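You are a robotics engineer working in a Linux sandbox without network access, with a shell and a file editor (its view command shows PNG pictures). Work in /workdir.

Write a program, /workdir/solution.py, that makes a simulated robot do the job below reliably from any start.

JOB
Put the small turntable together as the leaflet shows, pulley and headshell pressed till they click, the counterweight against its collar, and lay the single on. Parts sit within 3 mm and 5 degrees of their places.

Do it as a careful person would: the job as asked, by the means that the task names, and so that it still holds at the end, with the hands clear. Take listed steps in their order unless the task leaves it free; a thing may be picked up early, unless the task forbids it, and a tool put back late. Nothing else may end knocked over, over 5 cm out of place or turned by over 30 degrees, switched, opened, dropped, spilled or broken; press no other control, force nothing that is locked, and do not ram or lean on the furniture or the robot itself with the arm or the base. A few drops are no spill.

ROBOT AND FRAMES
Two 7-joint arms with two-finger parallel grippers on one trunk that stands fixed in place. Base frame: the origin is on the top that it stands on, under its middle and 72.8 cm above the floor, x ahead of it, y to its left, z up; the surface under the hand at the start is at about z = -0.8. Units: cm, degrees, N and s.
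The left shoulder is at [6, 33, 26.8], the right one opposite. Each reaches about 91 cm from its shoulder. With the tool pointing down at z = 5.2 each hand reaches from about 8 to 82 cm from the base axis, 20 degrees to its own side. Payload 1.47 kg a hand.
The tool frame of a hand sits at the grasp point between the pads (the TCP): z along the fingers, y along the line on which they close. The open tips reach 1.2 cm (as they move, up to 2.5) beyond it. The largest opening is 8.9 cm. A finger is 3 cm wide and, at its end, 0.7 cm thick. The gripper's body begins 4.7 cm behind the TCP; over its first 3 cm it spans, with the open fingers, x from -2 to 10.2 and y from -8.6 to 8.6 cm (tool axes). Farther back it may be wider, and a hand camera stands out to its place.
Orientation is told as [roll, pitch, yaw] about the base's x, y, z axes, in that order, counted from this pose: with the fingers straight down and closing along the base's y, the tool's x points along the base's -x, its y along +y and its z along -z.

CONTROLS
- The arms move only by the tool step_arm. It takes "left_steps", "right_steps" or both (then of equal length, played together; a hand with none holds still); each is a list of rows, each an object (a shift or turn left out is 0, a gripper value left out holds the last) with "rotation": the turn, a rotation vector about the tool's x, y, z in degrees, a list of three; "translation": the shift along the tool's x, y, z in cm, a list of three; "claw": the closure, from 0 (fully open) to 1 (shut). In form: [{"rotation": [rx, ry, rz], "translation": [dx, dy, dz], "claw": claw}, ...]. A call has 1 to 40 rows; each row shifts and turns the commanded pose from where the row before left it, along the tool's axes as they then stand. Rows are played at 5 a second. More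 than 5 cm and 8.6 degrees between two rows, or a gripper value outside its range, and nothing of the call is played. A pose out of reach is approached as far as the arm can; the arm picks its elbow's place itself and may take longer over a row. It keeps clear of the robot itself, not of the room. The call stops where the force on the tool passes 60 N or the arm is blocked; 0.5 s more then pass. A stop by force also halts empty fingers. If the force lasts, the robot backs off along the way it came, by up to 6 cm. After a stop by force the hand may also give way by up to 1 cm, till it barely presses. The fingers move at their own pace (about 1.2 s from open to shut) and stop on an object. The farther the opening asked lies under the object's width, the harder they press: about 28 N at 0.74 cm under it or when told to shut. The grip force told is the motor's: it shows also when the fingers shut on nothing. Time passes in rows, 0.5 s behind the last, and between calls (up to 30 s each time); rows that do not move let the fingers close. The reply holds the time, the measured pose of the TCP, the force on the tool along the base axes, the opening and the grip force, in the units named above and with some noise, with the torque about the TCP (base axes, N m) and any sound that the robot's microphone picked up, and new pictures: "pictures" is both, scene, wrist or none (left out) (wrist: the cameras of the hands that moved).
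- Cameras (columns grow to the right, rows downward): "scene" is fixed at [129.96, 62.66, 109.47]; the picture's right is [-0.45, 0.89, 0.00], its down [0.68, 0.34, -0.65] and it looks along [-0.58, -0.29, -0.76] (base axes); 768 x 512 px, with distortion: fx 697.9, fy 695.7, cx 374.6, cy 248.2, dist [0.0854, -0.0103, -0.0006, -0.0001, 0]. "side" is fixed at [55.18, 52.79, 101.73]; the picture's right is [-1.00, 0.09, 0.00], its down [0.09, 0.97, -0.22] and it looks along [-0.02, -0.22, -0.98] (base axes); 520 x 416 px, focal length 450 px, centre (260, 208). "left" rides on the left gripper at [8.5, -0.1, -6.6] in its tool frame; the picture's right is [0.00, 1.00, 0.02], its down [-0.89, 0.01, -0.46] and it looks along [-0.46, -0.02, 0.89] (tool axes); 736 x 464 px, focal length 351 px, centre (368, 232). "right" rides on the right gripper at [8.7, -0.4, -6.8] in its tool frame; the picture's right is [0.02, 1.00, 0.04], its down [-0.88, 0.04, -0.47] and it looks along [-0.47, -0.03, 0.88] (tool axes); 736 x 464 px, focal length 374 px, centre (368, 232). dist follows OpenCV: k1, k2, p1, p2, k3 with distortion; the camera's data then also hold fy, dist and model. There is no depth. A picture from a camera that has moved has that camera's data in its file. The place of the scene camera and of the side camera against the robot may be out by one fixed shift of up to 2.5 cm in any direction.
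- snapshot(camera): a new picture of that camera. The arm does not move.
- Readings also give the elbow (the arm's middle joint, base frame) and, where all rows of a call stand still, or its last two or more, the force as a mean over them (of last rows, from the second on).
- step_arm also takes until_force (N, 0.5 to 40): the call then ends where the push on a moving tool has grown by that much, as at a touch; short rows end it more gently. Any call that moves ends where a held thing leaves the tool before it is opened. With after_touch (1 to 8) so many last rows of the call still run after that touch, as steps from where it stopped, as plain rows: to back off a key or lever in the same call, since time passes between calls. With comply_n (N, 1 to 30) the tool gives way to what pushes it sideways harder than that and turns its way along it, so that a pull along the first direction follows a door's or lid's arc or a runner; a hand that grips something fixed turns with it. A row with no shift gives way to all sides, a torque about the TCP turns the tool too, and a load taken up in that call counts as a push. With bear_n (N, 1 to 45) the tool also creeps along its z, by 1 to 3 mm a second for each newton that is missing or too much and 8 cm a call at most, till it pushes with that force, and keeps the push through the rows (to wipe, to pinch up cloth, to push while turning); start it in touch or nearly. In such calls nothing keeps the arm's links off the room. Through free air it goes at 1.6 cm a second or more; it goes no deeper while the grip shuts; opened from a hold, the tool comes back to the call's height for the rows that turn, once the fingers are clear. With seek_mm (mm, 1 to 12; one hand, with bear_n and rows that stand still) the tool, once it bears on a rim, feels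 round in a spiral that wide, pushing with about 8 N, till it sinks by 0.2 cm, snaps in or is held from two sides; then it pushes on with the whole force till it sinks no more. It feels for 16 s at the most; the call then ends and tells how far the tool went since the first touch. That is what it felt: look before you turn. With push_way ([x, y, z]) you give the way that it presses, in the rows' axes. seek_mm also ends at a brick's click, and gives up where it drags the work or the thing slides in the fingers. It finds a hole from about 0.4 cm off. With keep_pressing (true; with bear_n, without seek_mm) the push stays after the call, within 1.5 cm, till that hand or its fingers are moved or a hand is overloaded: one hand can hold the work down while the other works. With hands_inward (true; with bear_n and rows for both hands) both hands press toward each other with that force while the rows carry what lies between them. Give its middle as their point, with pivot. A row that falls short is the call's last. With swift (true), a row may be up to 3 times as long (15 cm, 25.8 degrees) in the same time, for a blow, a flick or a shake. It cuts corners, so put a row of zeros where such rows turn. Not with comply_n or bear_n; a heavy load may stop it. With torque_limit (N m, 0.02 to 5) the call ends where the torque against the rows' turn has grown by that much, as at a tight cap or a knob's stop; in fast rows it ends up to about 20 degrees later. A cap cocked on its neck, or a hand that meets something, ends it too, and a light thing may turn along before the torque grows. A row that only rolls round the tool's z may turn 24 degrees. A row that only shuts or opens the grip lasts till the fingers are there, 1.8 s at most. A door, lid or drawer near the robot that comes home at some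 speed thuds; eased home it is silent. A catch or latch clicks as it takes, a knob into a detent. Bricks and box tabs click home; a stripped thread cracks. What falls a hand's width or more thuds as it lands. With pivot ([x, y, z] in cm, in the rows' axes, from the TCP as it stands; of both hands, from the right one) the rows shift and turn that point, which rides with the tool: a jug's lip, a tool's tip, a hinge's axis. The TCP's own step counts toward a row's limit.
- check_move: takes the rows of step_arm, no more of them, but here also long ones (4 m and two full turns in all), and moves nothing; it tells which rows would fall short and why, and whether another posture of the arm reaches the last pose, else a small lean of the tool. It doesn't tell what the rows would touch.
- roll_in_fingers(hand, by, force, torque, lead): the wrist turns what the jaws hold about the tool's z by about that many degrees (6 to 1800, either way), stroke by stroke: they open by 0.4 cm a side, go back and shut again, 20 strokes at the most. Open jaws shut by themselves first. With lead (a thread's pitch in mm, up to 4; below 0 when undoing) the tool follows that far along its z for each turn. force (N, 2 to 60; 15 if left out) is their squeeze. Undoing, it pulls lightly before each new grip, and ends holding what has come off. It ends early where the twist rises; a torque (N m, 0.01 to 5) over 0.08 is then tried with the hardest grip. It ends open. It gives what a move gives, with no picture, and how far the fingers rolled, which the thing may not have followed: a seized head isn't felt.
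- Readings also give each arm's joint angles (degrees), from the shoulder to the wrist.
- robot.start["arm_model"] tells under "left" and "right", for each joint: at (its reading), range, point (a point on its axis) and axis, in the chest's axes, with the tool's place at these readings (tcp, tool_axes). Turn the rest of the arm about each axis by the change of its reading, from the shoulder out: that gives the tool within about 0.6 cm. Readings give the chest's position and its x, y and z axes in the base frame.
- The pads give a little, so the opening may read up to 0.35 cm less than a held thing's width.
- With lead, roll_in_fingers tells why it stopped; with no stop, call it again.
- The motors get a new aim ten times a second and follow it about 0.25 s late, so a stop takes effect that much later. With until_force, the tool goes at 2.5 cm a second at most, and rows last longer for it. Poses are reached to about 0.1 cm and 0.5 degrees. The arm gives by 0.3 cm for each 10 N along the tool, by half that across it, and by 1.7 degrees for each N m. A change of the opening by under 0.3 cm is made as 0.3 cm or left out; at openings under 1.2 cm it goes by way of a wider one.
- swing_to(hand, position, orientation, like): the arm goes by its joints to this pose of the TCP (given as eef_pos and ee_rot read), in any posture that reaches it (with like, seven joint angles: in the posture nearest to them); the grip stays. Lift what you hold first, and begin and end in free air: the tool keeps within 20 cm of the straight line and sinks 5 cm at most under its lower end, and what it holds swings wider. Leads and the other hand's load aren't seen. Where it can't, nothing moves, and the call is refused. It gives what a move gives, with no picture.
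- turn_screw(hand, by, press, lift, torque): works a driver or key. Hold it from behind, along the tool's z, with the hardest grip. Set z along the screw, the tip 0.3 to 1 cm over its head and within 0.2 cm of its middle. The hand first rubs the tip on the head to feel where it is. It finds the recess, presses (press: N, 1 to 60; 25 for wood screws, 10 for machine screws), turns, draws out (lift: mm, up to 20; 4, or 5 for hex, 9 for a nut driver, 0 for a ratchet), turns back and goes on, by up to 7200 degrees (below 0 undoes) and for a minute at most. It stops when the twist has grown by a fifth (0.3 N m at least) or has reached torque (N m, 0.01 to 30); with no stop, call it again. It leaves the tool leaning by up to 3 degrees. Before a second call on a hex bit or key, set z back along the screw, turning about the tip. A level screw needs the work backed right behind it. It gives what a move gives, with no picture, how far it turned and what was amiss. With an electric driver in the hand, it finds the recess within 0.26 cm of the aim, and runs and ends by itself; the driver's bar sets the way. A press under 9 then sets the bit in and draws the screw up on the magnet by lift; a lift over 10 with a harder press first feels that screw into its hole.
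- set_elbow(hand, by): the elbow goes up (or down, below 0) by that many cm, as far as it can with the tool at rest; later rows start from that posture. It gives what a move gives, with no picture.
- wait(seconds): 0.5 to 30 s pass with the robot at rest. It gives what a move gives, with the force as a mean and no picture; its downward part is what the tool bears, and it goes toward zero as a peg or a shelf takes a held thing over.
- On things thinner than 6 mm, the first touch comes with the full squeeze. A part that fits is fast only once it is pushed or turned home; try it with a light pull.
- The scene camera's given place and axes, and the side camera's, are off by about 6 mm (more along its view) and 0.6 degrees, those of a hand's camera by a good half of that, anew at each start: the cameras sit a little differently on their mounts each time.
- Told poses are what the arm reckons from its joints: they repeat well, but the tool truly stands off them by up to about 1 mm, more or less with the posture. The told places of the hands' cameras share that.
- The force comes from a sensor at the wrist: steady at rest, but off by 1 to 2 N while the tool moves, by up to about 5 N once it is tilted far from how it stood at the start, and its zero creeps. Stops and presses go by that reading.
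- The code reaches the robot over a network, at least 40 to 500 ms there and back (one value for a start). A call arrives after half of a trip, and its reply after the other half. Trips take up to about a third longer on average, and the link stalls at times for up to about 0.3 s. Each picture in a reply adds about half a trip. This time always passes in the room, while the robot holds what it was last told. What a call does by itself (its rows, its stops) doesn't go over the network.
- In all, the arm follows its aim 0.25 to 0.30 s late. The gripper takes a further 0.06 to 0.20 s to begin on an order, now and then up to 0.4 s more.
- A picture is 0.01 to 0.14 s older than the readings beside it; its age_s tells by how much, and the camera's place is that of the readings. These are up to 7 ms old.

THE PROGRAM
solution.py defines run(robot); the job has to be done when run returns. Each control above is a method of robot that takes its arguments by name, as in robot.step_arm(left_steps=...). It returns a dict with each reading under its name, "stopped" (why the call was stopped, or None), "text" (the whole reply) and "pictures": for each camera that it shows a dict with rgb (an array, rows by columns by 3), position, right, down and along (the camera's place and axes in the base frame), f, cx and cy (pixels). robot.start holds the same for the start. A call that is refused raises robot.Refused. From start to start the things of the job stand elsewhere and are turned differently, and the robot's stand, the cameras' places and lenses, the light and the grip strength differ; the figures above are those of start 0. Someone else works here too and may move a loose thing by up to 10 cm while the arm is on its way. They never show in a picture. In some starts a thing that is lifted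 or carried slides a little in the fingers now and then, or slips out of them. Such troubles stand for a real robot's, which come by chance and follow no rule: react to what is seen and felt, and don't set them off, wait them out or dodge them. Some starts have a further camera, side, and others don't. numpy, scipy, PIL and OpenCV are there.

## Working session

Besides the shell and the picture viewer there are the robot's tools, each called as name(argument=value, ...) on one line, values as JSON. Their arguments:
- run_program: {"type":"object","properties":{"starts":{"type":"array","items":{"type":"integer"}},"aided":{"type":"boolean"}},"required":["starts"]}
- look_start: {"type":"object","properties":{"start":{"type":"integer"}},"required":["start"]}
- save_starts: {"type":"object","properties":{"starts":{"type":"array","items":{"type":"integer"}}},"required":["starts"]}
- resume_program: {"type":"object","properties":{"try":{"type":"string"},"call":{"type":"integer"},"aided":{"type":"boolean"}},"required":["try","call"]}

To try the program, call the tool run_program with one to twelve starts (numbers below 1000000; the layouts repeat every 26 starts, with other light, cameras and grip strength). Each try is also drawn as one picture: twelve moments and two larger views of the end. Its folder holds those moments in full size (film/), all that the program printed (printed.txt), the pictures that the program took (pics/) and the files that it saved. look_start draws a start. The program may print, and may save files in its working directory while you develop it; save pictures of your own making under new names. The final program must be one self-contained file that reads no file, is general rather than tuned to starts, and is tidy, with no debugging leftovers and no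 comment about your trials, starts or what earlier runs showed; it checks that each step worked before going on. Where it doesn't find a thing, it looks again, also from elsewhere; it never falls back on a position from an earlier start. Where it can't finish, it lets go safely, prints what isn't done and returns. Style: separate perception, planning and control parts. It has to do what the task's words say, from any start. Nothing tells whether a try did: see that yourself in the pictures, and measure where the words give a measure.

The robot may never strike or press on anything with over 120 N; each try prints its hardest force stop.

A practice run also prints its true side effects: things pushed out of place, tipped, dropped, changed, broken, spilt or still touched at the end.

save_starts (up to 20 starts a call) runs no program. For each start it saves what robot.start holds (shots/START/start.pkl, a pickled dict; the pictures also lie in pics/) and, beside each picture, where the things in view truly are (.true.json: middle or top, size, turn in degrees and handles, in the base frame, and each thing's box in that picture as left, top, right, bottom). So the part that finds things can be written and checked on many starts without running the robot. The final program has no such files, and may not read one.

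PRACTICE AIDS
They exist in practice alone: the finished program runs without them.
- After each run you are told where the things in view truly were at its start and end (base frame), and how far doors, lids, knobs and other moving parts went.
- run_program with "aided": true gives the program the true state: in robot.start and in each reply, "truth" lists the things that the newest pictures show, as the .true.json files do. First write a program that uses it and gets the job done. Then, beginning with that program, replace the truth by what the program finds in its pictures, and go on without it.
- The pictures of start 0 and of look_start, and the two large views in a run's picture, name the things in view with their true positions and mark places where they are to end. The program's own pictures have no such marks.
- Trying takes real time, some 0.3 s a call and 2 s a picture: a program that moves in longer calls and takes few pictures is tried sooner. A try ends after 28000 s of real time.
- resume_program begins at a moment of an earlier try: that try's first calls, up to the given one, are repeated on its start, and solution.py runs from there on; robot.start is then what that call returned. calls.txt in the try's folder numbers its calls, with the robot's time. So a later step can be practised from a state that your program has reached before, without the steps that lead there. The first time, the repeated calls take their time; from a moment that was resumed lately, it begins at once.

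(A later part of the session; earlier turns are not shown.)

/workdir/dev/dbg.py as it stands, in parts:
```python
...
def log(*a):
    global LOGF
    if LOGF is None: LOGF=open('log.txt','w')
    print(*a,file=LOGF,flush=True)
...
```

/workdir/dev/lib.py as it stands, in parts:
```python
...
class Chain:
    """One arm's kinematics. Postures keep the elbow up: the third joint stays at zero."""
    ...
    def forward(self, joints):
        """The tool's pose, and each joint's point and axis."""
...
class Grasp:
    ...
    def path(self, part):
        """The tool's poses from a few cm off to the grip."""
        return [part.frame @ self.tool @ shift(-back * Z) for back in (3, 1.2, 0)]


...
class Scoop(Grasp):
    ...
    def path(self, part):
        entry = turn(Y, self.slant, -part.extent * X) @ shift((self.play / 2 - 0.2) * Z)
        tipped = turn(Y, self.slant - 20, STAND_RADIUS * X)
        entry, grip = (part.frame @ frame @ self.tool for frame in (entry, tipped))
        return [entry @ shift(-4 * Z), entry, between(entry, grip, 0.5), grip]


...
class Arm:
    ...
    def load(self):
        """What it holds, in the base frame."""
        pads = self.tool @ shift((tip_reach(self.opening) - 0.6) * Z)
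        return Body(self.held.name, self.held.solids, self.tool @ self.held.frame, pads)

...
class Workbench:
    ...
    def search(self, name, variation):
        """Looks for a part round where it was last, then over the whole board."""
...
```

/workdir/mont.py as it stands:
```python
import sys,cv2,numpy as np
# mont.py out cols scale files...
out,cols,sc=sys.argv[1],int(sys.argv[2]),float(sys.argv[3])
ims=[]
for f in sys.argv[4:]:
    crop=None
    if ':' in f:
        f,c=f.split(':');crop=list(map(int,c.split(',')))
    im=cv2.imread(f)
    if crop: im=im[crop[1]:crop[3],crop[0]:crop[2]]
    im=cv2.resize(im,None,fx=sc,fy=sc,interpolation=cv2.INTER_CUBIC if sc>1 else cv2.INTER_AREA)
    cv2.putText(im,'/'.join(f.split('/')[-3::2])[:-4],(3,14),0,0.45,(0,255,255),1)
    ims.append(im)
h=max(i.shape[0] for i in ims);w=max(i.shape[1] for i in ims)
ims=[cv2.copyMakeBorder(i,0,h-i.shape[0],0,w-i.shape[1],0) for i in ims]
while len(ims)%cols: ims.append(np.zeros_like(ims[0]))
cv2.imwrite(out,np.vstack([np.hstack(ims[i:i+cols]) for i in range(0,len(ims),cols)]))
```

```bash
cd /workdir && cat src/32_parts.py src/40_kinematics.py src/42_views.py; cat lg.sh dev/hook.py
```

```text
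DIRECTIONS = 8


def edge_maps(view):
    """For each edge direction, how clearly such an edge lies at or next to each pixel."""
    if view.maps is None:
        dx, dy = (cv2.Sobel(view.smooth, cv2.CV_32F, *order, scale=1 / 8)
                  for order in ((1, 0), (0, 1)))
        xx, xy, yy = (np.einsum("ijk,ijk->ij", a, b) for a, b in ((dx, dx), (dx, dy), (dy, dy)))
        grain = max(2.0, 2 * np.sqrt(np.percentile(xx + yy, 30)))
        maps = []
        for x, y, _ in (toward(180 * k / DIRECTIONS).tolist() for k in range(DIRECTIONS)):
            across = np.sqrt(np.abs(x * x * xx + 2 * x * y * xy + y * y * yy))
            clear = across - 1.5 * np.sqrt(np.abs(xx + yy - across ** 2)) - grain
            for side in (-1, 1):
                step = np.array([[1, 0, side * x], [0, 1, side * y]])
                clear *= across >= cv2.warpAffine(across, step, across.shape[::-1])
            clear = (255 * np.sqrt(np.clip(clear / 8, 0, 1))).astype(np.uint8)
            maps.append(cv2.GaussianBlur(cv2.dilate(clear, np.ones((3, 3))), (0, 0), 0.8))
        view.maps = np.array(maps)
    return view.maps


def floor_under(points, bodies):
    """The height and the paint of whatever lies under each point."""
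    eye = points.mean(0) + 2000 * Z
    rays = unit(points - eye)
    depth, paints = cast(eye, rays, bodies)
    return eye[2] + np.minimum(depth, 2100) * rays[:, 2], paints


def ramp(value, none, full):
    return np.clip((value - none) / (full - none), 0, 1)


def likeness(paint, rgb, deck):
    """How much colours look like a paint, in a camera that shows the deck with the given hues."""
    red, yellow, light = np.moveaxis(hues(rgb) - np.float32(deck), -1, 0)
    if paint == "brass":
        return ramp(yellow, 0.08, 0.2)
    if paint == "teal":
        return ramp(red, -0.15, -0.35)
    if paint == "black":
        return ramp(light, -0.22, -0.36) * ramp(red, 0.3, 0.15)
    grey = ramp(red + 1.5 * yellow, 0.27, 0.1) * ramp(red, -0.4, -0.25) * ramp(light, -0.5, -0.35)
    return grey * ramp(np.abs(red) + np.abs(yellow) + np.abs(light), -0.03, 0.12)


def in_sight(view, points, border=3):
    clear = np.isinf(cast(view.eye, unit(points - view.eye), view.fingers)[0])
    return clear & view.shows(view.project(points), border)


def likely_spots(name, views, known, centre, reach, count):
    """Places near the centre where all views show a patch of the part's paint and size."""
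    body = laid(name, ATTITUDES[name][0][0], ORIGIN, 0)
    radius = np.sort(body.solids[0].half)[1:].mean()
    grid = level_grid(centre, reach, 0.6)
    points = grid.reshape(-1, 3)
    floors, paints = floor_under(points, known)
    points[:, 2] = floors + body.middle[2]
    alike = (paints == body.solids[0].paint).reshape(grid.shape[:2]).astype(np.float32)
    unexplained = cv2.blur(alike, (5, 5)).ravel() < 0.15
    total, seen = np.zeros(len(points)), np.full(len(points), 0.7)
    for view in views:
        paint = likeness(body.solids[0].paint, view.smooth, view.mount.deck)
        size = radius * view.focal[0] / (view.eye[2] - centre[2])
        inner, outer = (cv2.blur(paint, (int(share * size) | 1,) * 2) for share in (1.8, 4.5))
        shown = in_sight(view, points)
        total += shown * sample(inner - 0.9 * outer, view.project(grid)).ravel()
        seen += shown
    scores, spots = total / seen * unexplained * (paints != ""), []
    while len(spots) < count and scores.max() > 0.05:
        spots.append(points[scores.argmax()])
        scores[np.linalg.norm((points - spots[-1])[:, :2], axis=1) < 1.2 + radius] = 0
    return spots


def slide_over(body, views, reach):
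    """Slides the body sideways to where the pictures have most edges along its own."""
    offsets = level_grid(ORIGIN, reach, 0.2).reshape(-1, 3)
    found, total = np.zeros(len(offsets)), 10.0
    for view in views:
        points, normals, weights = visible_edges(body, view.eye)
        chosen = slice(None, None, 1 + len(points) // 60)
        points, normals, weights = points[chosen], normals[chosen], weights[chosen]
        pixels = view.project(points)
        along = view.project(points + 0.01 * unit(np.cross(normals, points - view.eye))) - pixels
        layers = np.rint((heading(along.T) + 90) * DIRECTIONS / 180).astype(int) % DIRECTIONS
        moves = view.project(body.middle + offsets) - view.project(body.middle)
        places = np.clip(np.rint(pixels + moves[:, None]), 0, view.size - 1).astype(int)
        found += edge_maps(view)[layers, places[..., 1], places[..., 0]] @ weights / 255
        total += weights.sum()
    return found.max() / total, body.at(shift(offsets[found.argmax()]) @ body.frame)


def nearest_views(views, point, count=4):
    showing = [view for view in views if in_sight(view, np.array([point]), 15)[0]]
    return sorted(showing, key=lambda view: -view.scale(point))[:count]


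def core(body):
    """Points well inside the body's main solid."""
    solid = body.solids[0]
    return carry(body.frame @ solid.frame, list(product((-0.6, 0, 0.6), repeat=3)) * solid.half)


def main_colours(body, view, others=()):
    """The colours that a view shows where the body's main paint should be."""
    solid, points = body.solids[0], core(body)
    rays, pixels = unit(points - view.eye), view.project(points)
    depth, paints = cast(view.eye, rays, [body])
    cover, _ = cast(view.eye, rays, apart_from(body, [*others, *view.fingers]))
    shown = (paints == solid.paint) & (depth < cover)
    return sample(view.smooth, pixels[None])[0][shown & view.shows(pixels)]


def belief(body, views, others):
    """How well the views confirm the body at its pose, by its edges and its paint."""
    paint = np.concatenate([likeness(body.solids[0].paint, main_colours(body, view, others),
                                     view.mount.deck) for view in views])
    return edge_support(body, views, others) * ramp(paint.sum() / len(views), 0, 6)


def laid(name, rotation, spot, floor):
    """The part in an attitude with its middle over a spot and its lowest point on the floor."""
    body = model(name, rotation)
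    lowest = carry(rotation, skin(body.solids))[:, 2].min()
    return body.at(shift((*(spot - body.middle)[:2], floor - lowest)) @ rotation)


def attitudes(tilts, step=15, axis=Y):
    return [turn(Z, yaw) @ turn(axis, tilt) for tilt in tilts for yaw in range(0, 360, step)]


# The attitudes in which each part can lie, the likelier ones first.
ATTITUDES = {
    "pulley": ([pose(), turn(X, 180)], attitudes([90], 30)),
    "idler": ([pose()], attitudes([22], 45), attitudes([90])),
    "hub": ([pose()], attitudes([34, 60, 90, 137], 20)),
    "adaptor": ([pose()], attitudes([20], 45), attitudes([90])),
    "counterweight": (attitudes([90])[:12], [pose()]),
    "headshell": (attitudes([0]), attitudes([90, -60, 165], axis=X)),
    "tone arm": (attitudes([0, 10], 4), attitudes([90, -90], 4, X)),
}
SURE, LIKELY = 0.6, 0.42


def squared(body, views, known):
    """A loose part that seems nearly square to the floor, fitted as resting on it."""
    for square in (Z, -Z, body.up * (1, 1, 0)):
        if angle_between(body.up, square) < 22 / max(body.extent, 2):
            body = body.at(aligning(body.up, square, body.middle) @ body.frame)
            return fit(body, views, LEVEL, known, (2, 1.5))
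    return body


def rests(body, known):
    """Whether the body touches something known without lying inside it."""
    outer, inner = (np.min([other.distance(points) for other in known], axis=0)
                    for points in (carry(body.frame, skin(body.solids)), core(body)))
    return outer.min() < 0.6 and np.mean(inner < 0) < 0.2


def find_small_part(name, views, known, centre, reach):
    """The part at the pose that the views confirm best; None if none is likely."""
    spots = likely_spots(name, views, known, centre, reach, 10)
    trials = sorted(product(range(len(spots)), range(len(ATTITUDES[name]))), key=sum)
    best, best_belief, best_spot = None, LIKELY, None
    for index, tier in trials:
        spot, near = spots[index], nearest_views(views, spots[index])
        if len(near) < 2 or (best_belief > SURE and index != best_spot):
            continue
        floors, _ = floor_under(level_grid(spot, 1.5, 0.75).reshape(-1, 3), known)
        levels, counts = np.unique(floors.round(1), return_counts=True)
        guesses = [slide_over(laid(name, attitude, spot, floor), near, 1.8)
                   for attitude in ATTITUDES[name][tier] for floor in levels[counts > 5]]
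        for score, guess in sorted(guesses, key=lambda pair: -pair[0])[:3]:
            if score > 0.2:
                body = squared(fit(guess, near, FREE, known, (4, 3, 3, 2, 1.5)), near, known)
                plausible = rests(body, known) and len(nearest_views(near, body.middle)) > 1
                trust = belief(body, near, known) * plausible * 0.9 ** tier
                if trust > best_belief:
                    best, best_belief, best_spot = body, trust, index
    return best


# ======================================================================================
# Planning: postures, clearances, routes and grasps
# ======================================================================================


def tool_pose(position, camera_side, lean=0.0):
    """The tool pointing down, its camera toward a heading and its wrist leaning that way."""
    return shift(position) @ turn(Z, camera_side) @ turn(Y, lean) @ turn(X, 180)


class Chain:
    """One arm's kinematics. Postures keep the elbow up: the third joint stays at zero."""

    MOVING = [0, 1, 3, 4, 5, 6]
    LINK_RADIUS = 6.0

    def __init__(self, start, hand):
        arm = start["arm_model"][hand]
        chest = pose(np.transpose(start["chest axes"]), start["chest position"])
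        self.readings, self.limits = np.array(arm["at"]), np.array(arm["range"])
        self.points = carry(chest, arm["point"])
        self.axes = unit(np.array(arm["axis"]) @ chest[:3, :3].T)
        self.tool = chest @ pose(np.transpose(arm["tool_axes"]), arm["tcp"])
        self.shoulder = self.points[0]

    def forward(self, joints):
        """The tool's pose, and each joint's point and axis."""
        rotation, offset, points, axes = np.eye(3), np.zeros(3), [], []
        for point, axis, angle in zip(self.points, self.axes, joints - self.readings):
            points.append(rotation @ point + offset)
            axes.append(rotation @ axis)
            rotation = rotation @ rotation_of(axis * angle)
            offset = points[-1] - rotation @ point
        return pose(rotation, offset) @ self.tool, np.array(points), np.array(axes)

    def links(self, joints):
        """Points along the middle of the arm, from the elbow to the hand."""
        tool, points, _ = self.forward(joints)
        corners = [points[3], points[5], points[6], carry(tool, -17 * Z)]
        return np.concatenate([np.linspace(a, b, 8) for a, b in zip(corners, corners[1:])])

    def solve(self, goal, seed):
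        """Joints that reach the goal, continued from the seed; None if there are none."""
        joints = np.array(seed, float)
        for _ in range(25):
            tool, points, axes = self.forward(joints)
            twist = cv2.Rodrigues(goal[:3, :3] @ tool[:3, :3].T)[0].ravel()
            error = np.concatenate([goal[:3, 3] - tool[:3, 3], 20 * twist])
            if error @ error < 0.002:
                return joints
            jacobian = np.hstack([np.cross(axes, tool[:3, 3] - points), 20 * axes])[self.MOVING]
            step = np.degrees(np.linalg.solve(jacobian @ jacobian.T + np.eye(6), jacobian @ error))
            joints[self.MOVING] += step * min(1, 35 / np.abs(step).max())
        return None

    def posture(self, goal):
        """The usual posture for a pose, with the wrist bent the usual way; None if out of reach."""
        azimuth = heading(goal[:3, 3] - 20 * goal[:3, 2] - self.shoulder) * self.axes[0, 2]
        for forearm in (0, 80, -80):
            seed = np.array([azimuth, 10, 0, 100, forearm, 70, 0])
            tool, _, axes = self.forward(seed)
            side = aligning(goal[:3, 2], tool[:3, 2])[:3, :3] @ goal[:3, 0]
            seed[6] = heading(side @ tool[:3, :3]) * (axes[6] @ tool[:3, 2])
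            joints = self.solve(goal, seed)
            if joints is not None and self.strain(wrapped(joints)) < np.inf:
                return wrapped(joints)
        return None

    def strain(self, joints):
        """Grows near joint limits and singular postures; infinite where they are too near."""
        room = np.minimum(joints - self.limits[:, 0], self.limits[:, 1] - joints)
        elbow, wrist = joints[3], joints[5]
        if room.min() < 2 or elbow < 30 or wrist < 8:
            return np.inf
        shortfalls = np.r_[1 - room / (20, 20, 20, 15, 50, 40, 35), 2 - elbow / 28, 1.3 - wrist / 27]
        return 2 * (np.maximum(shortfalls, 0) ** 2).sum()

    def trace(self, poses, joints):
        """The worst strain on the way through the poses, from the given joints on."""
        worst = 0.0
        for goal in poses:
            joints = self.solve(goal, joints)
            worst = np.inf if joints is None else max(worst, self.strain(joints))
            if worst == np.inf:
                break
        return worst


def hand_skin(opening):
    return skin(hand_solids(round(opening, 1)))


class Obstacles:
    """The solids that the hand and its load have to keep off."""

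    def __init__(self, bodies):
        placed = [(solid, body.frame @ solid.frame) for body in bodies for solid in body.solids
                  if not isinstance(solid, Spot)]
        self.solids = [(solid, inverse(frame)) for solid, frame in placed]
        self.centres = np.array([frame[:3, 3] for _, frame in placed])
        self.extents = np.array([np.abs(frame[:3, :3]) @ solid.half for solid, frame in placed])

    def gaps(self, points, enough):
        """The distance from the points to each solid, cut off at enough."""
        low, high = points.min(0) - enough, points.max(0) + enough
        near = np.all((self.centres + self.extents > low) & (self.centres - self.extents < high), 1)
        gaps = np.full(len(self.solids), float(enough))
        for index in np.flatnonzero(near):
            solid, unframe = self.solids[index]
            gaps[index] = min(enough, solid.distance(carry(unframe, points)).min())
        return gaps

    def crowding(self, points, poses):
        """Grows as points that ride through the poses come near things; infinite if they touch."""
        gaps = np.min([self.gaps(carry(frame, points), 0.8) for frame in poses], axis=0)
        return np.inf if gaps.min() < 0.03 else 3 * ((1 - gaps / 0.8) ** 2).sum()


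def spaced(corners, pace, spin):
    """Poses along the corners that speed up and slow down, at most pace and spin apart."""
    lengths = [max(np.divide(separation(a, b), (pace, spin))) + 1e-9
               for a, b in zip(corners, corners[1:])]
    marks = np.r_[0, np.cumsum(lengths)]
    speeds = np.array([1 / 3])
    while speeds.sum() < marks[-1]:
        ramp = np.arange(1, len(speeds) + 2) / 3
        speeds = np.minimum(1, np.minimum(ramp, ramp[::-1]))
    places = np.interp(np.cumsum(speeds) / speeds.sum() * marks[-1], marks, range(len(corners)))
    legs = np.minimum(places.astype(int), len(corners) - 2)
    return [between(corners[leg], corners[leg + 1], at - leg) for leg, at in zip(legs, places)]


def sweeps(start, goal):
    """Ways from one pose to another: turning about the vertical the short way, then the long."""
    x, y, z, w = Rotation.from_matrix((goal @ inverse(start))[:3, :3]).as_quat()
    short = wrapped(2 * heading((w, z)))
    tilted = turn(Z, -short, goal[:3, 3]) @ goal
    for angle in (short, short - 360 * np.sign(short)):
        distance, tilt = separation(start, tilted)
        shares = np.linspace(0, 1, 2 + int(max(distance / 2.5, (abs(angle) + tilt) / 10)))
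        for early in (0, 1, -1):
            poses = []
            for share in shares:
                lead = early * min(share, 1 - share)
                frame = turn(Z, (share + lead) * angle) @ between(start, tilted, share - lead)
                poses.append(pose(frame[:3, :3], between(start, goal, share)[:3, 3]))
            yield poses


def plan_route(chain, joints, start, goal, riders, obstacles):
    """Corner poses of a way to the goal, raised till the riding points clear everything."""
    margin = 1.5
    needed = np.min([obstacles.gaps(carry(end, riders), margin) for end in (start, goal)], 0) - 0.1
    best, best_cost = None, np.inf
    for sweep in sweeps(start, goal):
        lowest = min(start[2, 3], goal[2, 3])
        for height in lowest + np.array([0, 2, 4, 7, 10, 14, 19, 25]):
            poses = [shift(max(height - frame[2, 3], 0) * Z) @ frame for frame in sweep]
            if all((obstacles.gaps(carry(f, riders), margin) >= needed).all() for f in poses):
                strain = chain.trace([*poses[1:], goal], joints)
                if strain + len(poses) / 10 < best_cost:
                    best, best_cost = [start, *poses, goal], strain + len(poses) / 10
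                if strain < 1.5:
                    return best
    return best


def cheapest(options, further_cost):
    """The best option of (cost, option) pairs, or None, and its cost with the further one added."""
    best, best_cost = None, np.inf
    for cost, option in sorted(options, key=lambda pair: pair[0]):
        if cost > best_cost - 0.1:
            break
        cost += further_cost(option)
        if cost < best_cost:
            best, best_cost = option, cost
    return best, best_cost


def aimed(camera, tool, target, distance, raised=8):
    """The tool shifted till its camera sees the target, some degrees over the picture's middle."""
    return shift(target - carry(tool @ camera @ turn(X, raised), distance * Z)) @ tool


def pose_cost(chain, obstacles, poses, opening):
    """How awkward it is for the hand to pass through the poses."""
    crowding = obstacles.crowding(hand_skin(opening), poses)
    joints = chain.posture(poses[0]) if crowding < np.inf else None
    if joints is None:
        return np.inf
    return crowding + chain.trace(poses, joints) + (joints[6] / 200) ** 2


def plan_viewpoint(chain, camera, obstacles, target, distance, side, lean):
    """A tool pose that looks at the target, as near to the wished side and lean as is easy."""
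    outward = np.cross(target - chain.shoulder, Z)
    options = [((swing / 45) ** 2 + (tilt / 30) ** 2,
                aimed(camera, turn(outward, tilt) @ tool_pose(ORIGIN, side + swing, lean),
                      target, distance))
               for swing, tilt in product(range(-180, 180, 30), range(-30, 61, 15))]
    return cheapest(options, lambda tool: 3 * pose_cost(chain, obstacles, [tool], MAX_OPENING))[0]


def plan_close_look(chain, camera, obstacles, riders, tool, part):
    """A pose, turned like the tool, from which the camera looks past the fingers at the part."""

    def effort(goal):
        joints = chain.posture(goal)
        if joints is None or obstacles.gaps(carry(goal, riders), 2).min() < 2:
            return np.inf
        return chain.strain(joints)

    distance = 15 + min(part.extent, 6)
    options = [(farther / 5 + (19 - raised) / 10,
                aimed(camera, tool, part.middle, distance + farther, raised))
               for farther, raised in product((0, 3, 6, 10), (19, 10, 0))]
    options += [(4 + height / 5, shift(height * Z) @ tool) for height in (5, 8, 12)]
    return cheapest(options, effort)[0]


def plan_lookout(chain, camera, joints, obstacles, eye, target):
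    """A tool pose whose camera watches the target from a point, at any roll."""
    facing = shift(eye) @ aligning(Z, target - eye)

    def effort(tool):
        cost = pose_cost(chain, obstacles, [tool], MAX_OPENING)
        return cost if cost == np.inf else cost + np.abs(chain.posture(tool) - joints).sum() / 200

    return cheapest([(0, facing @ turn(Z, roll) @ turn(X, -8) @ inverse(camera))
                     for roll in range(0, 360, 15)], effort)[0]


#!/bin/bash
# lg.sh run from to : compact log excerpt
f=$(ls -d runs/$1*/ | head -1)log.txt
sed -n "/${2:-.}/,/${3:-ZZZ}/p" $f | sed -e 's/ q\[[^]]*\]//' -e 's/; the commanded pose.*//' -e 's/ (left hand): the force on the tool changed by as much as was asked/ F/' -e 's/ l step_//' -e "s/'until_force'/uf/" | grep -v "snap left\|snap right" | cut -c1-${W:-200}
# ---- dev hooks: log what the program decides
import traceback
SPY=None;STATES=[]
def centre_of(b):
    c={'hub':1.1*Z,'tone arm':(4,0,1.5),'headshell':(2.1,.7,-.17),'plinth':4.9*Z}.get(b.name)
    return b.middle if c is None else carry(b.frame,c)
def vs(b):
    t=[v for k,v in SPY.truth.items() if NAMES.get(k)==b.name]
    s='%s %s tilt %.1f yaw %.1f'%(b.name,centre_of(b),angle_between(b.up,Z),heading(b.frame[:3,0]))
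    return s+(' ERR %s (tilt %s yaw %s)'%(centre_of(b)-t[0]['centre'],t[0].get('tilt'),t[0].get('yaw')) if t else '')
def hook(owner,name,after=None,before=None):
    f=globals()[name] if owner is None else getattr(owner,name)
    def g(*a,**k):
        if before: log(before(*a,**k))
        t=time.time();r=f(*a,**k)
        if after: log(name+':',after(r,*a,**k),'(%.0fs)'%(time.time()-t) if time.time()-t>3 and owner is None else '')
        return r
    if owner is None: globals()[name]=g
    else: setattr(owner,name,g)
def keep(s,tag):
    STATES.append((SPY.n,tag,s.name,[(b.name,b.frame) for b in s.scene.others()],list(s.scene.assembled),s.arm.held and (s.arm.held.name,s.arm.held.frame),s.arm.aim,s.arm.tool,s.arm.mount.correction,s.arm.mount.deck,s.bench.lookout.mount.correction,s.bench.lookout.tool))
    return '-- %s %s @%d'%(tag,s.name,SPY.n)
hook(Step,'attempt',before=lambda s,n:'==== '+keep(s,'attempt %d'%n))
for m in ('take','offer','push_home','let_go'): hook(Step,m,before=lambda s,m=m:keep(s,m))
hook(Step,'track_part',lambda r,*a:vs(r))
hook(Step,'measure_load',lambda r,s,*a:'%s | held %s %s'%(vs(s.arm.load()),s.arm.held.middle,s.arm.held.up),lambda s,*a:keep(s,'measure')+' held %s'%s.arm.held.middle)
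hook(Step,'to_go',lambda r,*a:'%.2f'%r)
hook(Step,'sits',lambda r,s:'%s %s'%(r,np.round(s.fitting.shortfall(s.scene,s.scene[s.name]),2) if s.name in s.scene else ''))
hook(None,'best_fit',lambda r,*a:'%.2f %s'%(r[1],vs(r[0])))
hook(None,'find_plinth',lambda r,*a:r and vs(r))
hook(None,'find_small_part',lambda r,n,*a:n+' '+str(r and vs(r)))
hook(None,'find_disc',lambda r,n,*a:n+' '+str(r and vs(r)))
hook(None,'plan_picking',lambda r,c,o,s,f:r and 'grasp %d side %.0f cost %.1f'%(f.grasps.index(r[1]) if r[1] in f.grasps else -1,heading((r[0].frame@r[1].tool)[:3,0]),grasp_cost(c,o,*r)))
_run=run
def run(robot):
    global SPY
    SPY=Spy(robot)
    try: _run(SPY)
    except Exception: log(traceback.format_exc());print(traceback.format_exc()[-500:])
    finally: dump_views(STATES)
```

```bash
cd /workdir && cat dev/dbg.py; grep -n "====" runs/013_start0*/log.txt; W=220 ./lg.sh 013_start0 "attempt 0 platter" "attempt 0 tone" | head -70
```

```text
# ---- dev helpers
import pickle, time
np.set_printoptions(precision=2,suppress=True,linewidth=200)
NAMES={'turntable plinth':'plinth','idler wheel':'idler','platter hub':'hub','teal platter':'platter','tone arm':'tone arm','counterweight':'counterweight','centre adaptor':'adaptor','vinyl single':'single','motor pulley':'pulley','headshell':'headshell','red work board':'board'}
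def from_truth(things):
    B={}
    for t in things:
        n=NAMES.get(t['name'])
        if not n: continue
        c=np.array(t['centre']);y=t['yaw']
        B[n]=model(n,shift(c)@{'plinth':turn(Z,y)@shift(-4.9*Z),'idler':shift(-.5*Z),'hub':shift(-1.1*Z),'platter':shift(-.5*Z),'tone arm':turn(Z,y-90)@shift((-4,0,-1.5)),'counterweight':turn(Z,y)@turn(X,90),
          'adaptor':shift(-.7*Z),'single':shift(-.09*Z),'pulley':shift(-.7*Z),'headshell':turn(Z,y-90)@shift((-2.1,-.7,.17)),'board':turn(Z,y+180)@shift(-2.37*Z)}[n])
    return B
LOGF=None
def log(*a):
    global LOGF
    if LOGF is None: LOGF=open('log.txt','w')
    print(*a,file=LOGF,flush=True)
class Spy:
    def __init__(s,r): s._r=r;s.start=r.start;s.Refused=r.Refused;s.n=0;s.truth={t['name']:t for t in r.start.get('truth') or []};s.last=None
    def __getattr__(s,k):
        f=getattr(s._r,k)
        def g(**kw):
            s.n+=1;o=f(**kw);s.last=o
            for t in o.get('truth') or []:
                p=s.truth.get(t['name']);s.truth[t['name']]=t
                if p and 'centre' in t and (np.linalg.norm(np.subtract(p['centre'],t['centre']))>.25): log('  ~',NAMES.get(t['name'],t['name']),p['centre'],'->',t['centre'],t.get('yaw'),t.get('tilt'))
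            if 'left_eef_pos' in o:
                h='right' if 'right_steps' in kw or kw.get('hand')=='right' else 'left'
                ex=[l for l in o['text'].split('\n') if not l.startswith(('left_','right_','chest','clock','right joints allow','left joints allow','truth'))]
                opts={a:b for a,b in kw.items() if a not in('left_steps','right_steps','hand','position','orientation','like','push_way')}
                log(f"  #{s.n} {o['clock']} {h[0]} {k[:5]} {len(kw.get(h+'_steps',[]))} {opts or ''} p{o[h+'_eef_pos']} r{o[h+'_ee_rot']} F{o[h+'_contact_force']} w{o[h+'_width']} q{[round(x) for x in o[h+'_joint angles']]}".replace(', ',','),' | '.join(ex))
            else: log(f"  #{s.n} snap {kw.get('camera')} v{len(VIEWLOG)}")
            return o
        return g
VIEWLOG=[]
_vi=View.__init__
def _vinit(s,picture,mount,fingers=()):
    _vi(s,picture,mount,fingers);s.index=len(VIEWLOG);VIEWLOG.append((picture,s))
View.__init__=_vinit
def dump_views(extra=None):
    pickle.dump(([({**p,'rgb':cv2.imencode('.png',np.ascontiguousarray(p['rgb']))[1]},v.mount.correction,[(f.name,f.frame,round(2*abs(f.solids[0].frame[1,3])-.65,1),len(f.solids)) for f in v.fingers]) for p,v in VIEWLOG],extra),open('log.pkl','wb'))
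35:==== -- attempt 0 pulley @21
106:==== -- attempt 0 idler @59
170:==== -- attempt 0 hub @90
227:==== -- attempt 0 platter @114
233:==== -- attempt 1 platter @116
303:==== -- attempt 0 tone arm @152
309:==== -- attempt 1 tone arm @154
389:==== -- attempt 2 tone arm @199
==== -- attempt 0 platter @114
sits: False [-4.93 22.81] 
-- take platter @114
plan_picking: grasp 0 side 20 cost 0.4 
  #115 216.6 1  p[55.99,19.4,11.46] r[0.7,22.7,-131.7] F[0.2,-0.3,0.0] w3.96 
  #116 219.6 14  p[32.46,28.47,18.38] r[42.0,7.3,-149.8] F[0.2,0.0,-0.2] w3.96 the left forearm leant on something, up to 35 N | stops so far: 1 | stopped in row 12 (left hand): the arm was blocked
==== -- attempt 1 platter @116
  #117 222.3 l wait 0 {'seconds': 2} p[32.48,28.52,18.39] r[41.9,7.2,-149.8] F[-0.1,0.0,-0.1] w3.96 stops so far: 1
  #119 226.0 13  p[36.98,14.97,22.8] r[0.0,-10.1,140.0] F[-0.2,-0.1,-0.2] w3.96 stops so far: 1
  #120 227.9 l swing 0  p[36.98,14.93,22.91] r[-0.2,-9.9,140.1] F[-0.1,-0.2,-0.1] w3.96 stops so far: 1
  #121 229.6 1  p[36.96,14.92,22.89] r[0.1,-10.0,140.1] F[0.1,-0.1,0.0] w8.89 stops so far: 1
  #123 232.7 10  p[26.67,16.26,21.75] r[-0.1,25.2,-170.0] F[0.3,-0.4,-0.4] w8.89 stops so far: 1
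  #124 234.2 l swing 0  p[26.65,16.13,21.76] r[0.0,24.7,-170.2] F[-0.2,0.0,-0.3] w8.89 stops so far: 1
  #126 237.3 10  p[36.74,21.48,22.82] r[-0.1,-10.1,-120.1] F[-0.3,0.0,-0.1] w8.89 stops so far: 1
  #127 238.8 l swing 0  p[36.76,21.5,22.85] r[0.0,-10.1,-120.1] F[-0.1,0.0,-0.1] w8.89 stops so far: 1
best_fit: 0.91 platter [34.15 18.08  2.95] tilt 0.2 yaw -69.6 ERR [-0.05  0.08  0.15] (tilt 0 yaw 49.0) 
best_fit: 0.70 tone arm [21.93 22.69  4.09] tilt 2.4 yaw 91.5 ERR [-0.17  0.09 -0.11] (tilt 90 yaw -179.0) 
best_fit: 0.70 headshell [37.   32.6   1.28] tilt 7.7 yaw -18.7 ERR [ 0.   -0.    0.08] (tilt 90 yaw 72.0) 
find_small_part: headshell None (15s)
sits: False [-4.9 22.8] 
-- take platter @128
plan_picking: grasp 0 side -2 cost 0.1 
  #129 259.1 1  p[36.76,21.5,22.86] r[0.0,-10.0,-120.1] F[0.0,-0.1,-0.1] w4.0 stops so far: 1
  #130 262.3 12  p[29.08,29.65,11.58] r[55.2,-0.1,178.1] F[-0.4,0.0,0.0] w4.0 stops so far: 1
  #131 264.6 l swing 0  p[29.07,29.61,11.54] r[54.8,-0.1,178.1] F[-0.5,0.3,-0.1] w4.0 stops so far: 1
best_fit: 0.92 platter [34.16 18.13  2.86] tilt 0.2 yaw -91.9 ERR [-0.04  0.13  0.06] (tilt 0 yaw 49.0) 
track_part: platter [34.15 18.11  2.84] tilt 0.0 yaw -91.9 ERR [-0.05  0.11  0.04] (tilt 0 yaw 49.0) 
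  #133 266.3 1  p[29.08,29.64,11.55] r[55.2,0.2,178.1] F[-0.3,0.1,-0.2] w2.99 stops so far: 1
  #134 267.8 4  p[34.55,28.55,6.0] r[55.2,0.2,178.0] F[-0.6,-0.1,0.1] w2.99 stops so far: 1
best_fit: 0.88 platter [34.2  18.11  2.84] tilt 0.2 yaw -91.9 ERR [0.   0.11 0.04] (tilt 0 yaw 49.0) 
track_part: platter [34.19 18.1   2.83] tilt 0.0 yaw -91.9 ERR [-0.01  0.1   0.03] (tilt 0 yaw 49.0) 
  #136 269.2 1  p[34.51,28.53,6.01] r[55.2,0.2,178.0] F[-0.3,-0.2,0.0] w2.99 stops so far: 1
  ~ platter [34.2, 18.0, 2.8] -> [34.2, 17.9, 3.3] 49.0 10
  #137 274.5 23 {uf: 7} p[34.43,25.59,5.7] r[74.8,0.1,177.9] F[-0.5,0.3,-0.8] w2.99 stops so far: 1
  ~ platter [34.2, 17.9, 3.3] -> [34.2, 17.7, 3.5] 48.0 15
  #138 276.1 1  p[34.43,25.57,5.68] r[74.8,0.0,177.9] F[-0.4,-0.3,-0.4] w1.01 stops so far: 1
  #139 277.4 3  p[34.43,25.57,5.68] r[74.8,0.0,177.9] F[-0.5,-0.4,-0.4] w1.01 stops so far: 1
  ~ platter [34.2, 17.7, 3.5] -> [34.2, 17.8, 7.5] 48.0 15
  #140 279.6 7  p[34.47,25.61,9.69] r[74.8,-0.1,178.0] F[0.2,0.2,-2.5] w1.01 stops so far: 1
-- offer platter @140
  ~ platter [34.2, 17.8, 7.5] -> [56.9, 20.2, 12.9] 54.0 0
  #141 282.8 9  p[56.44,28.31,12.97] r[89.8,0.1,-177.0] F[-0.2,0.3,-2.3] w1.01 stops so far: 1
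-- measure platter @142 held [0.   0.   7.99]
best_fit: 0.88 platter [56.86 20.27 12.89] tilt 0.2 yaw -87.0 ERR [-0.04  0.07 -0.01] (tilt 0 yaw 54.0) 
best_fit: 0.89 platter [56.87 20.27 12.86] tilt 0.4 yaw -87.0 ERR [-0.03  0.07 -0.04] (tilt 0 yaw 54.0) 
measure_load: platter [56.87 20.27 12.86] tilt 0.4 yaw -87.0 ERR [-0.03  0.07 -0.04] (tilt 0 yaw 54.0) | held [ 0.01 -0.08  8.05] [0. 1. 0.] 
  ~ platter [56.9, 20.2, 12.9] -> [56.9, 20.2, 10.8] 55.0 0
  #143 284.6 2  p[56.36,28.31,10.85] r[90.0,0.1,-176.5] F[0.1,-0.2,-2.3] w1.01 stops so far: 1
-- measure platter @144 held [ 0.01 -0.08  8.05]
best_fit: 0.90 platter [56.83 20.29 10.76] tilt 0.2 yaw -86.5 ERR [-0.07  0.09 -0.04] (tilt 0 yaw 55.0) 
best_fit: 0.91 platter [56.85 20.33 10.71] tilt 0.5 yaw -86.5 ERR [-0.05  0.13 -0.09] (tilt 0 yaw 55.0) 
measure_load: platter [56.85 20.33 10.71] tilt 0.5 yaw -86.5 ERR [-0.05  0.13 -0.09] (tilt 0 yaw 55.0) | held [-0.   -0.14  7.99] [0.   1.   0.01] 
  ~ platter [56.9, 20.2, 10.8] -> [56.9, 20.2, 10.3] 55.0 0
  #145 286.2 1  p[56.38,28.35,10.3] r[90.3,-0.1,-176.5] F[0.2,0.1,-2.0] w1.01 stops so far: 1
  #146 287.1 1  p[56.39,28.34,10.35] r[90.5,0.1,-177.1] F[0.1,-0.1,-2.0] w1.01 stops so far: 1
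-- push_home platter @146
  #147 288.4 3  p[56.38,28.35,10.35] r[90.5,0.1,-177.0] F[0.1,0.0,-2.3] w1.01 stops so far: 1
to_go: 2.43 
  ~ platter [56.8, 20.2, 10.4] -> [56.9, 20.2, 7.9] 54.0 0
  #148 295.0 28 {uf: 4} p[56.44,28.34,7.89] r[90.7,0.1,-177.0] F[-0.2,0.2,-0.2] w1.01 stops so far: 1 | stopped in row 28 F
best_fit: 0.91 platter [56.83 20.37  7.74] tilt 0.3 yaw -87.0 ERR [-0.07  0.17 -0.16] (tilt 0 yaw 54.0) 
-- let_go platter @149
  #150 296.9 1  p[56.41,28.29,7.88] r[90.7,0.1,-177.0] F[-0.1,-0.2,-0.2] w1.94 stops so far: 1
  #151 299.0 7  p[56.16,32.32,7.84] r[90.7,0.1,-177.0] F[0.0,-0.4,-0.3] w1.94 stops so far: 1
best_fit: 0.93 platter [56.84 20.37  7.71] tilt 0.5 yaw 3.2 ERR [-0.06  0.17 -0.19] (tilt 0 yaw 54.0) 
sits: True [-0.14  0.05] 
==== -- attempt 0 tone arm @152
```

```bash
cd /workdir && grep -h "leant\|blocked" runs/013_start*/log.txt | cut -c1-260; ls runs/013_start0*/ runs/013_start0*/film; sed -n '303,312p' runs/013_start0*/log.txt | cut -c1-220; sed -n '227,233p' runs/013_start0*/log.txt | cut -c1-220; grep " r swing" runs/013_start0*/log.txt | cut -c1-200
```

```text
  #116 219.6 l step_ 14  p[32.46,28.47,18.38] r[42.0,7.3,-149.8] F[0.2,0.0,-0.2] w3.96 q[16,-75,-49,181,-14,44,25] the left forearm leant on something, up to 35 N | stops so far: 1 | stopped in row 12 (left hand): the arm was blocked; the commanded pose is now
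  #154 306.4 l step_ 26  p[33.3,17.43,26.6] r[29.3,8.5,-115.3] F[0.1,-0.2,-0.3] w3.96 q[-19,-80,43,160,51,66,55] the left upper arm leant on something, up to 72 N | hardest press of base, trunk or arm so far: 71 N | stops so far: 2 | stopped in row 19 (left ha
  #104 218.6 l step_ 17  p[33.47,24.69,21.03] r[39.5,11.6,-151.9] F[0.8,0.3,0.4] w4.0 q[30,-78,-45,179,-27,41,44] the left upper arm leant on something, up to 65 N | hardest press of base, trunk or arm so far: 36 N | stops so far: 1 | stopped in row 13 (left h
  #105 221.4 l wait 0 {'seconds': 2} p[33.45,24.67,20.94] r[39.3,11.6,-152.0] F[0.2,0.0,0.3] w4.0 q[30,-78,-45,179,-27,41,44] the left upper arm leant on something, up to 35 N | hardest press of base, trunk or arm so far: 36 N | stops so far: 1
  #107 225.6 l step_ 13  p[36.38,11.33,22.89] r[0.0,-10.1,139.8] F[-0.1,0.3,0.0] w4.0 q[97,-19,-55,126,-15,76,9] the left upper arm leant on something, up to 17 N | hardest press of base, trunk or arm so far: 36 N | stops so far: 1
runs/013_start0/:
calls.txt
film
film.png
log.pkl
log.txt
pics
printed.txt
solution.py

runs/013_start0/film:
00_0s.png
01_22s.png
02_71s.png
03_90s.png
04_110s.png
05_132s.png
06_172s.png
07_207s.png
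08_259s.png
09_314s.png
10_406s.png
11_456s.png
==== -- attempt 0 tone arm @152
sits: False [-4.29 48.17] 
-- take tone arm @152
plan_picking: grasp 1 side 91 cost 1.1 
  #153 301.1 l step_ 1  p[56.16,32.29,7.84] r[90.7,0.1,-177.0] F[-0.2,-0.4,-0.3] w3.96 q[-33,55,6,95,65,100,-60] stops so far: 1
  #154 306.4 l step_ 26  p[33.3,17.43,26.6] r[29.3,8.5,-115.3] F[0.1,-0.2,-0.3] w3.96 q[-19,-80,43,160,51,66,55] the left upper arm leant on something, up to 72 N | hardest press of base, trunk or arm so far: 71 N | stop
==== -- attempt 1 tone arm @154
  #155 309.1 l wait 0 {'seconds': 2} p[33.3,17.44,26.6] r[29.3,8.5,-115.3] F[0.1,-0.2,-0.4] w3.96 q[-19,-80,43,160,51,66,55] hardest press of base, trunk or arm so far: 71 N | stops so far: 2
  #156 snap right v39
  #157 314.4 l step_ 20  p[24.94,15.51,25.13] r[0.1,-9.9,140.1] F[-0.1,-0.2,-0.2] w3.96 q[0,-43,33,142,19,87,-20] hardest press of base, trunk or arm so far: 71 N | stops so far: 2
==== -- attempt 0 platter @114
sits: False [-4.93 22.81] 
-- take platter @114
plan_picking: grasp 0 side 20 cost 0.4 
  #115 216.6 l step_ 1  p[55.99,19.4,11.46] r[0.7,22.7,-131.7] F[0.2,-0.3,0.0] w3.96 q[27,14,-6,123,-32,39,94] 
  #116 219.6 l step_ 14  p[32.46,28.47,18.38] r[42.0,7.3,-149.8] F[0.2,0.0,-0.2] w3.96 q[16,-75,-49,181,-14,44,25] the left forearm leant on something, up to 35 N | stops so far: 1 | stopped in row 12 (left hand): the ar
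==== -- attempt 1 platter @116
  #2 4.9 r swing 0  p[50.32,-4.39,33.98] r[39.5,34.4,-44.0] F[-1.1,0.3,0.6] w8.89 q[23,-8,-4,122,57,54,-135] 
  #20 56.1 r swing 0  p[51.08,-3.56,34.1] r[39.4,34.2,-43.9] F[-0.8,0.1,0.7] w8.89 q[23,-6,-3,120,56,53,-134] 
```

View /workdir/runs/013_start0/film/09_314s.png

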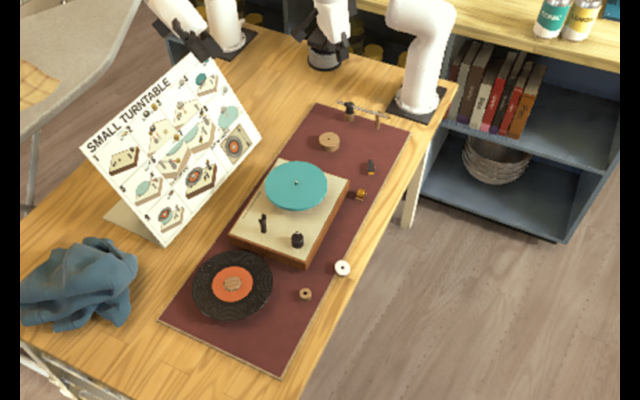

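```bash
cd /workdir && cat runs/013_start0/printed.txt | cut -c1-300 | head -30; python3 - <<'E'
import re,glob,numpy as np
Q=[]
for f in glob.glob('runs/01[23]_start*/log.txt'):
    for l in open(f):
        m=re.search(r' l .*q\[([^\]]*)\]',l)
        if m: Q.append([int(x) for x in m[1].split(',')])
Q=np.array(Q);print(len(Q));print(np.percentile(Q,[0,1,5,25,50,75,95,99,100],axis=0).round())
import pickle
s=pickle.load(open('shots/0/start.pkl','rb'));print(s['arm_model']['left'])
E
```

```text
platter: the arm was stopped
tone arm: the arm was stopped
tone arm: it does not sit
tone arm: it does not sit
Not fitted: tone arm, counterweight, headshell, adaptor, single.
1736
[[ -38.  -80. -115.   36.  -44.   12. -111.]
 [ -30.  -56.  -25.   51.  -32.   23.  -99.]
 [ -25.  -29.  -16.   70.  -13.   31.  -79.]
 [  -2.    7.   -8.   91.   -1.   43.  -35.]
 [  12.   22.    0.  116.    3.   53.   34.]
 [  27.   36.    4.  138.   14.   63.   81.]
 [  47.   56.   12.  165.   96.   89.  139.]
 [  58.   65.   25.  171.  110.  102.  153.]
 [ 135.   72.   64.  181.  126.  106.  157.]]
{'at': [-57.71, -20.98, 27.28, 129.48, 10.09, 69.65, 144.46], 'range': [[-175.0, 175.0], [-116.0, 118.0], [-175.0, 175.0], [-3.0, 181.0], [-175.0, 175.0], [-95.0, 178.0], [-175.0, 175.0]], 'point': [[6.0, 33.0, 0.0], [6.0, 33.0, 0.0], [0.4, 24.13, 27.36], [4.76, 26.53, 29.03], [33.84, 45.63, 24.27], [33.84, 45.63, 24.27], [40.02, 50.05, 14.57]], 'axis': [[0.0, 0.0, -1.0], [-0.8454, 0.5342, 0.0], [0.1913, 0.3027, -0.9337], [-0.5227, 0.8366, 0.1641], [-0.7629, -0.5449, 0.348], [-0.5813, 0.8137, -0.0001], [0.0001, 0.0002, 1.0]], 'slides': [False, False, False, False, False, False, False], 'tcp': [40.02, 50.04, -0.41], 'tool_axes': [[-1.0, -0.0001, 0.0001], [-0.0001, 1.0, -0.0002], [-0.0001, -0.0002, -1.0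]]}
```

```bash
cd /workdir && python3 mont.py /tmp/m.png 4 0.55 $(for i in 0 1 2 3 4 5 6 7 8 9 10 11 12; do echo shots/$i/pics/000_scene.png; done); python3 - <<'E'
import re,glob,numpy as np,pickle,sys
sys.path.insert(0,'dev')
from lib import *
s=pickle.load(open('shots/0/start.pkl','rb'));c=Chain(s,'left')
for f in sorted(glob.glob('runs/01[23]_start*/log.txt')):
    tag='survey';out=[]
    for l in open(f):
        if l.startswith(('-- ','====')): tag=l.strip()[-30:]
        m=re.search(r'#(\d+) .* l .*q\[([^\]]*)\]',l)
        if m:
            q=np.array([int(x) for x in m[2].split(',')]);p=c.forward(q)[1]
            if min(p[2][0],p[3][0])<-8: out.append((m[1],tag.split('@')[0],round(min(p[2][0],p[3][0])),round(p[2][2])))
    print(f,out[:40])
E
```

```text
runs/012_start1/log.txt [('3', 'survey', -18, 41), ('18', 'survey', -18, 43), ('22', '-- take pulley ', -18, 43), ('58', '-- take idler ', -12, 50), ('60', '-- take idler ', -11, 50)]
runs/012_start3/log.txt [('3', 'survey', -17, 44), ('4', 'survey', -14, 45), ('20', 'survey', -13, 49), ('24', '-- take pulley ', -13, 49), ('135', '-- take platter ', -10, 49), ('163', '-- take tone arm ', -19, 42)]
runs/012_start4/log.txt [('3', 'survey', -16, 45), ('18', 'survey', -15, 48), ('22', '-- take pulley ', -15, 48), ('138', '-- take tone arm ', -19, 34)]
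runs/013_start0/log.txt [('3', 'survey', -19, 41), ('18', 'survey', -15, 48), ('22', '-- take pulley ', -15, 48), ('116', '-- take platter ', -21, 34), ('117', '==== -- attempt 1 platter ', -21, 34), ('123', '==== -- attempt 1 platter ', -17, 41), ('124', '==== -- attempt 1 platter ', -8, 44), ('154', '-- take tone arm ', -21, 32), ('155', '=== -- attempt 1 tone arm ', -21, 32), ('157', '=== -- attempt 1 tone arm ', -14, 48), ('161', '=== -- attempt 1 tone arm ', -13, 44), ('164', '=== -- attempt 1 tone arm ', -11, 42), ('165', '=== -- attempt 1 tone arm ', -17, 44), ('167', '-- take tone arm ', -17, 44), ('168', '-- take tone arm ', -11, 50)]
runs/013_start3/log.txt [('3', 'survey', -18, 44), ('4', 'survey', -14, 45), ('20', 'survey', -13, 49), ('24', '-- take pulley ', -13, 49), ('139', '-- take tone arm ', -18, 43), ('190', '-- take headshell ', -10, 49), ('191', '-- take headshell ', -9, 52), ('193', '-- take headshell ', -9, 52), ('207', '== -- attempt 1 headshell ', -10, 51), ('212', '-- take headshell ', -9, 52), ('213', '-- take headshell ', -8, 52), ('215', '-- take headshell ', -8, 52)]
runs/013_start4/log.txt [('3', 'survey', -16, 45), ('18', 'survey', -15, 48), ('22', '-- take pulley ', -15, 48), ('112', '-- take platter ', -8, 52), ('136', '-- take tone arm ', -19, 35)]
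runs/013_start5/log.txt [('3', 'survey', -12, 49), ('18', 'survey', -11, 51), ('22', '-- take pulley ', -11, 51)]
runs/013_start6/log.txt [('3', 'survey', -18, 41), ('18', 'survey', -17, 45), ('22', '-- take pulley ', -16, 46), ('104', '-- take platter ', -19, 33), ('105', '==== -- attempt 1 platter ', -19, 33), ('111', '==== -- attempt 1 platter ', -15, 43)]
runs/013_start7/log.txt [('3', 'survey', -17, 44), ('18', 'survey', -14, 48), ('22', '-- take pulley ', -14, 48)]
```

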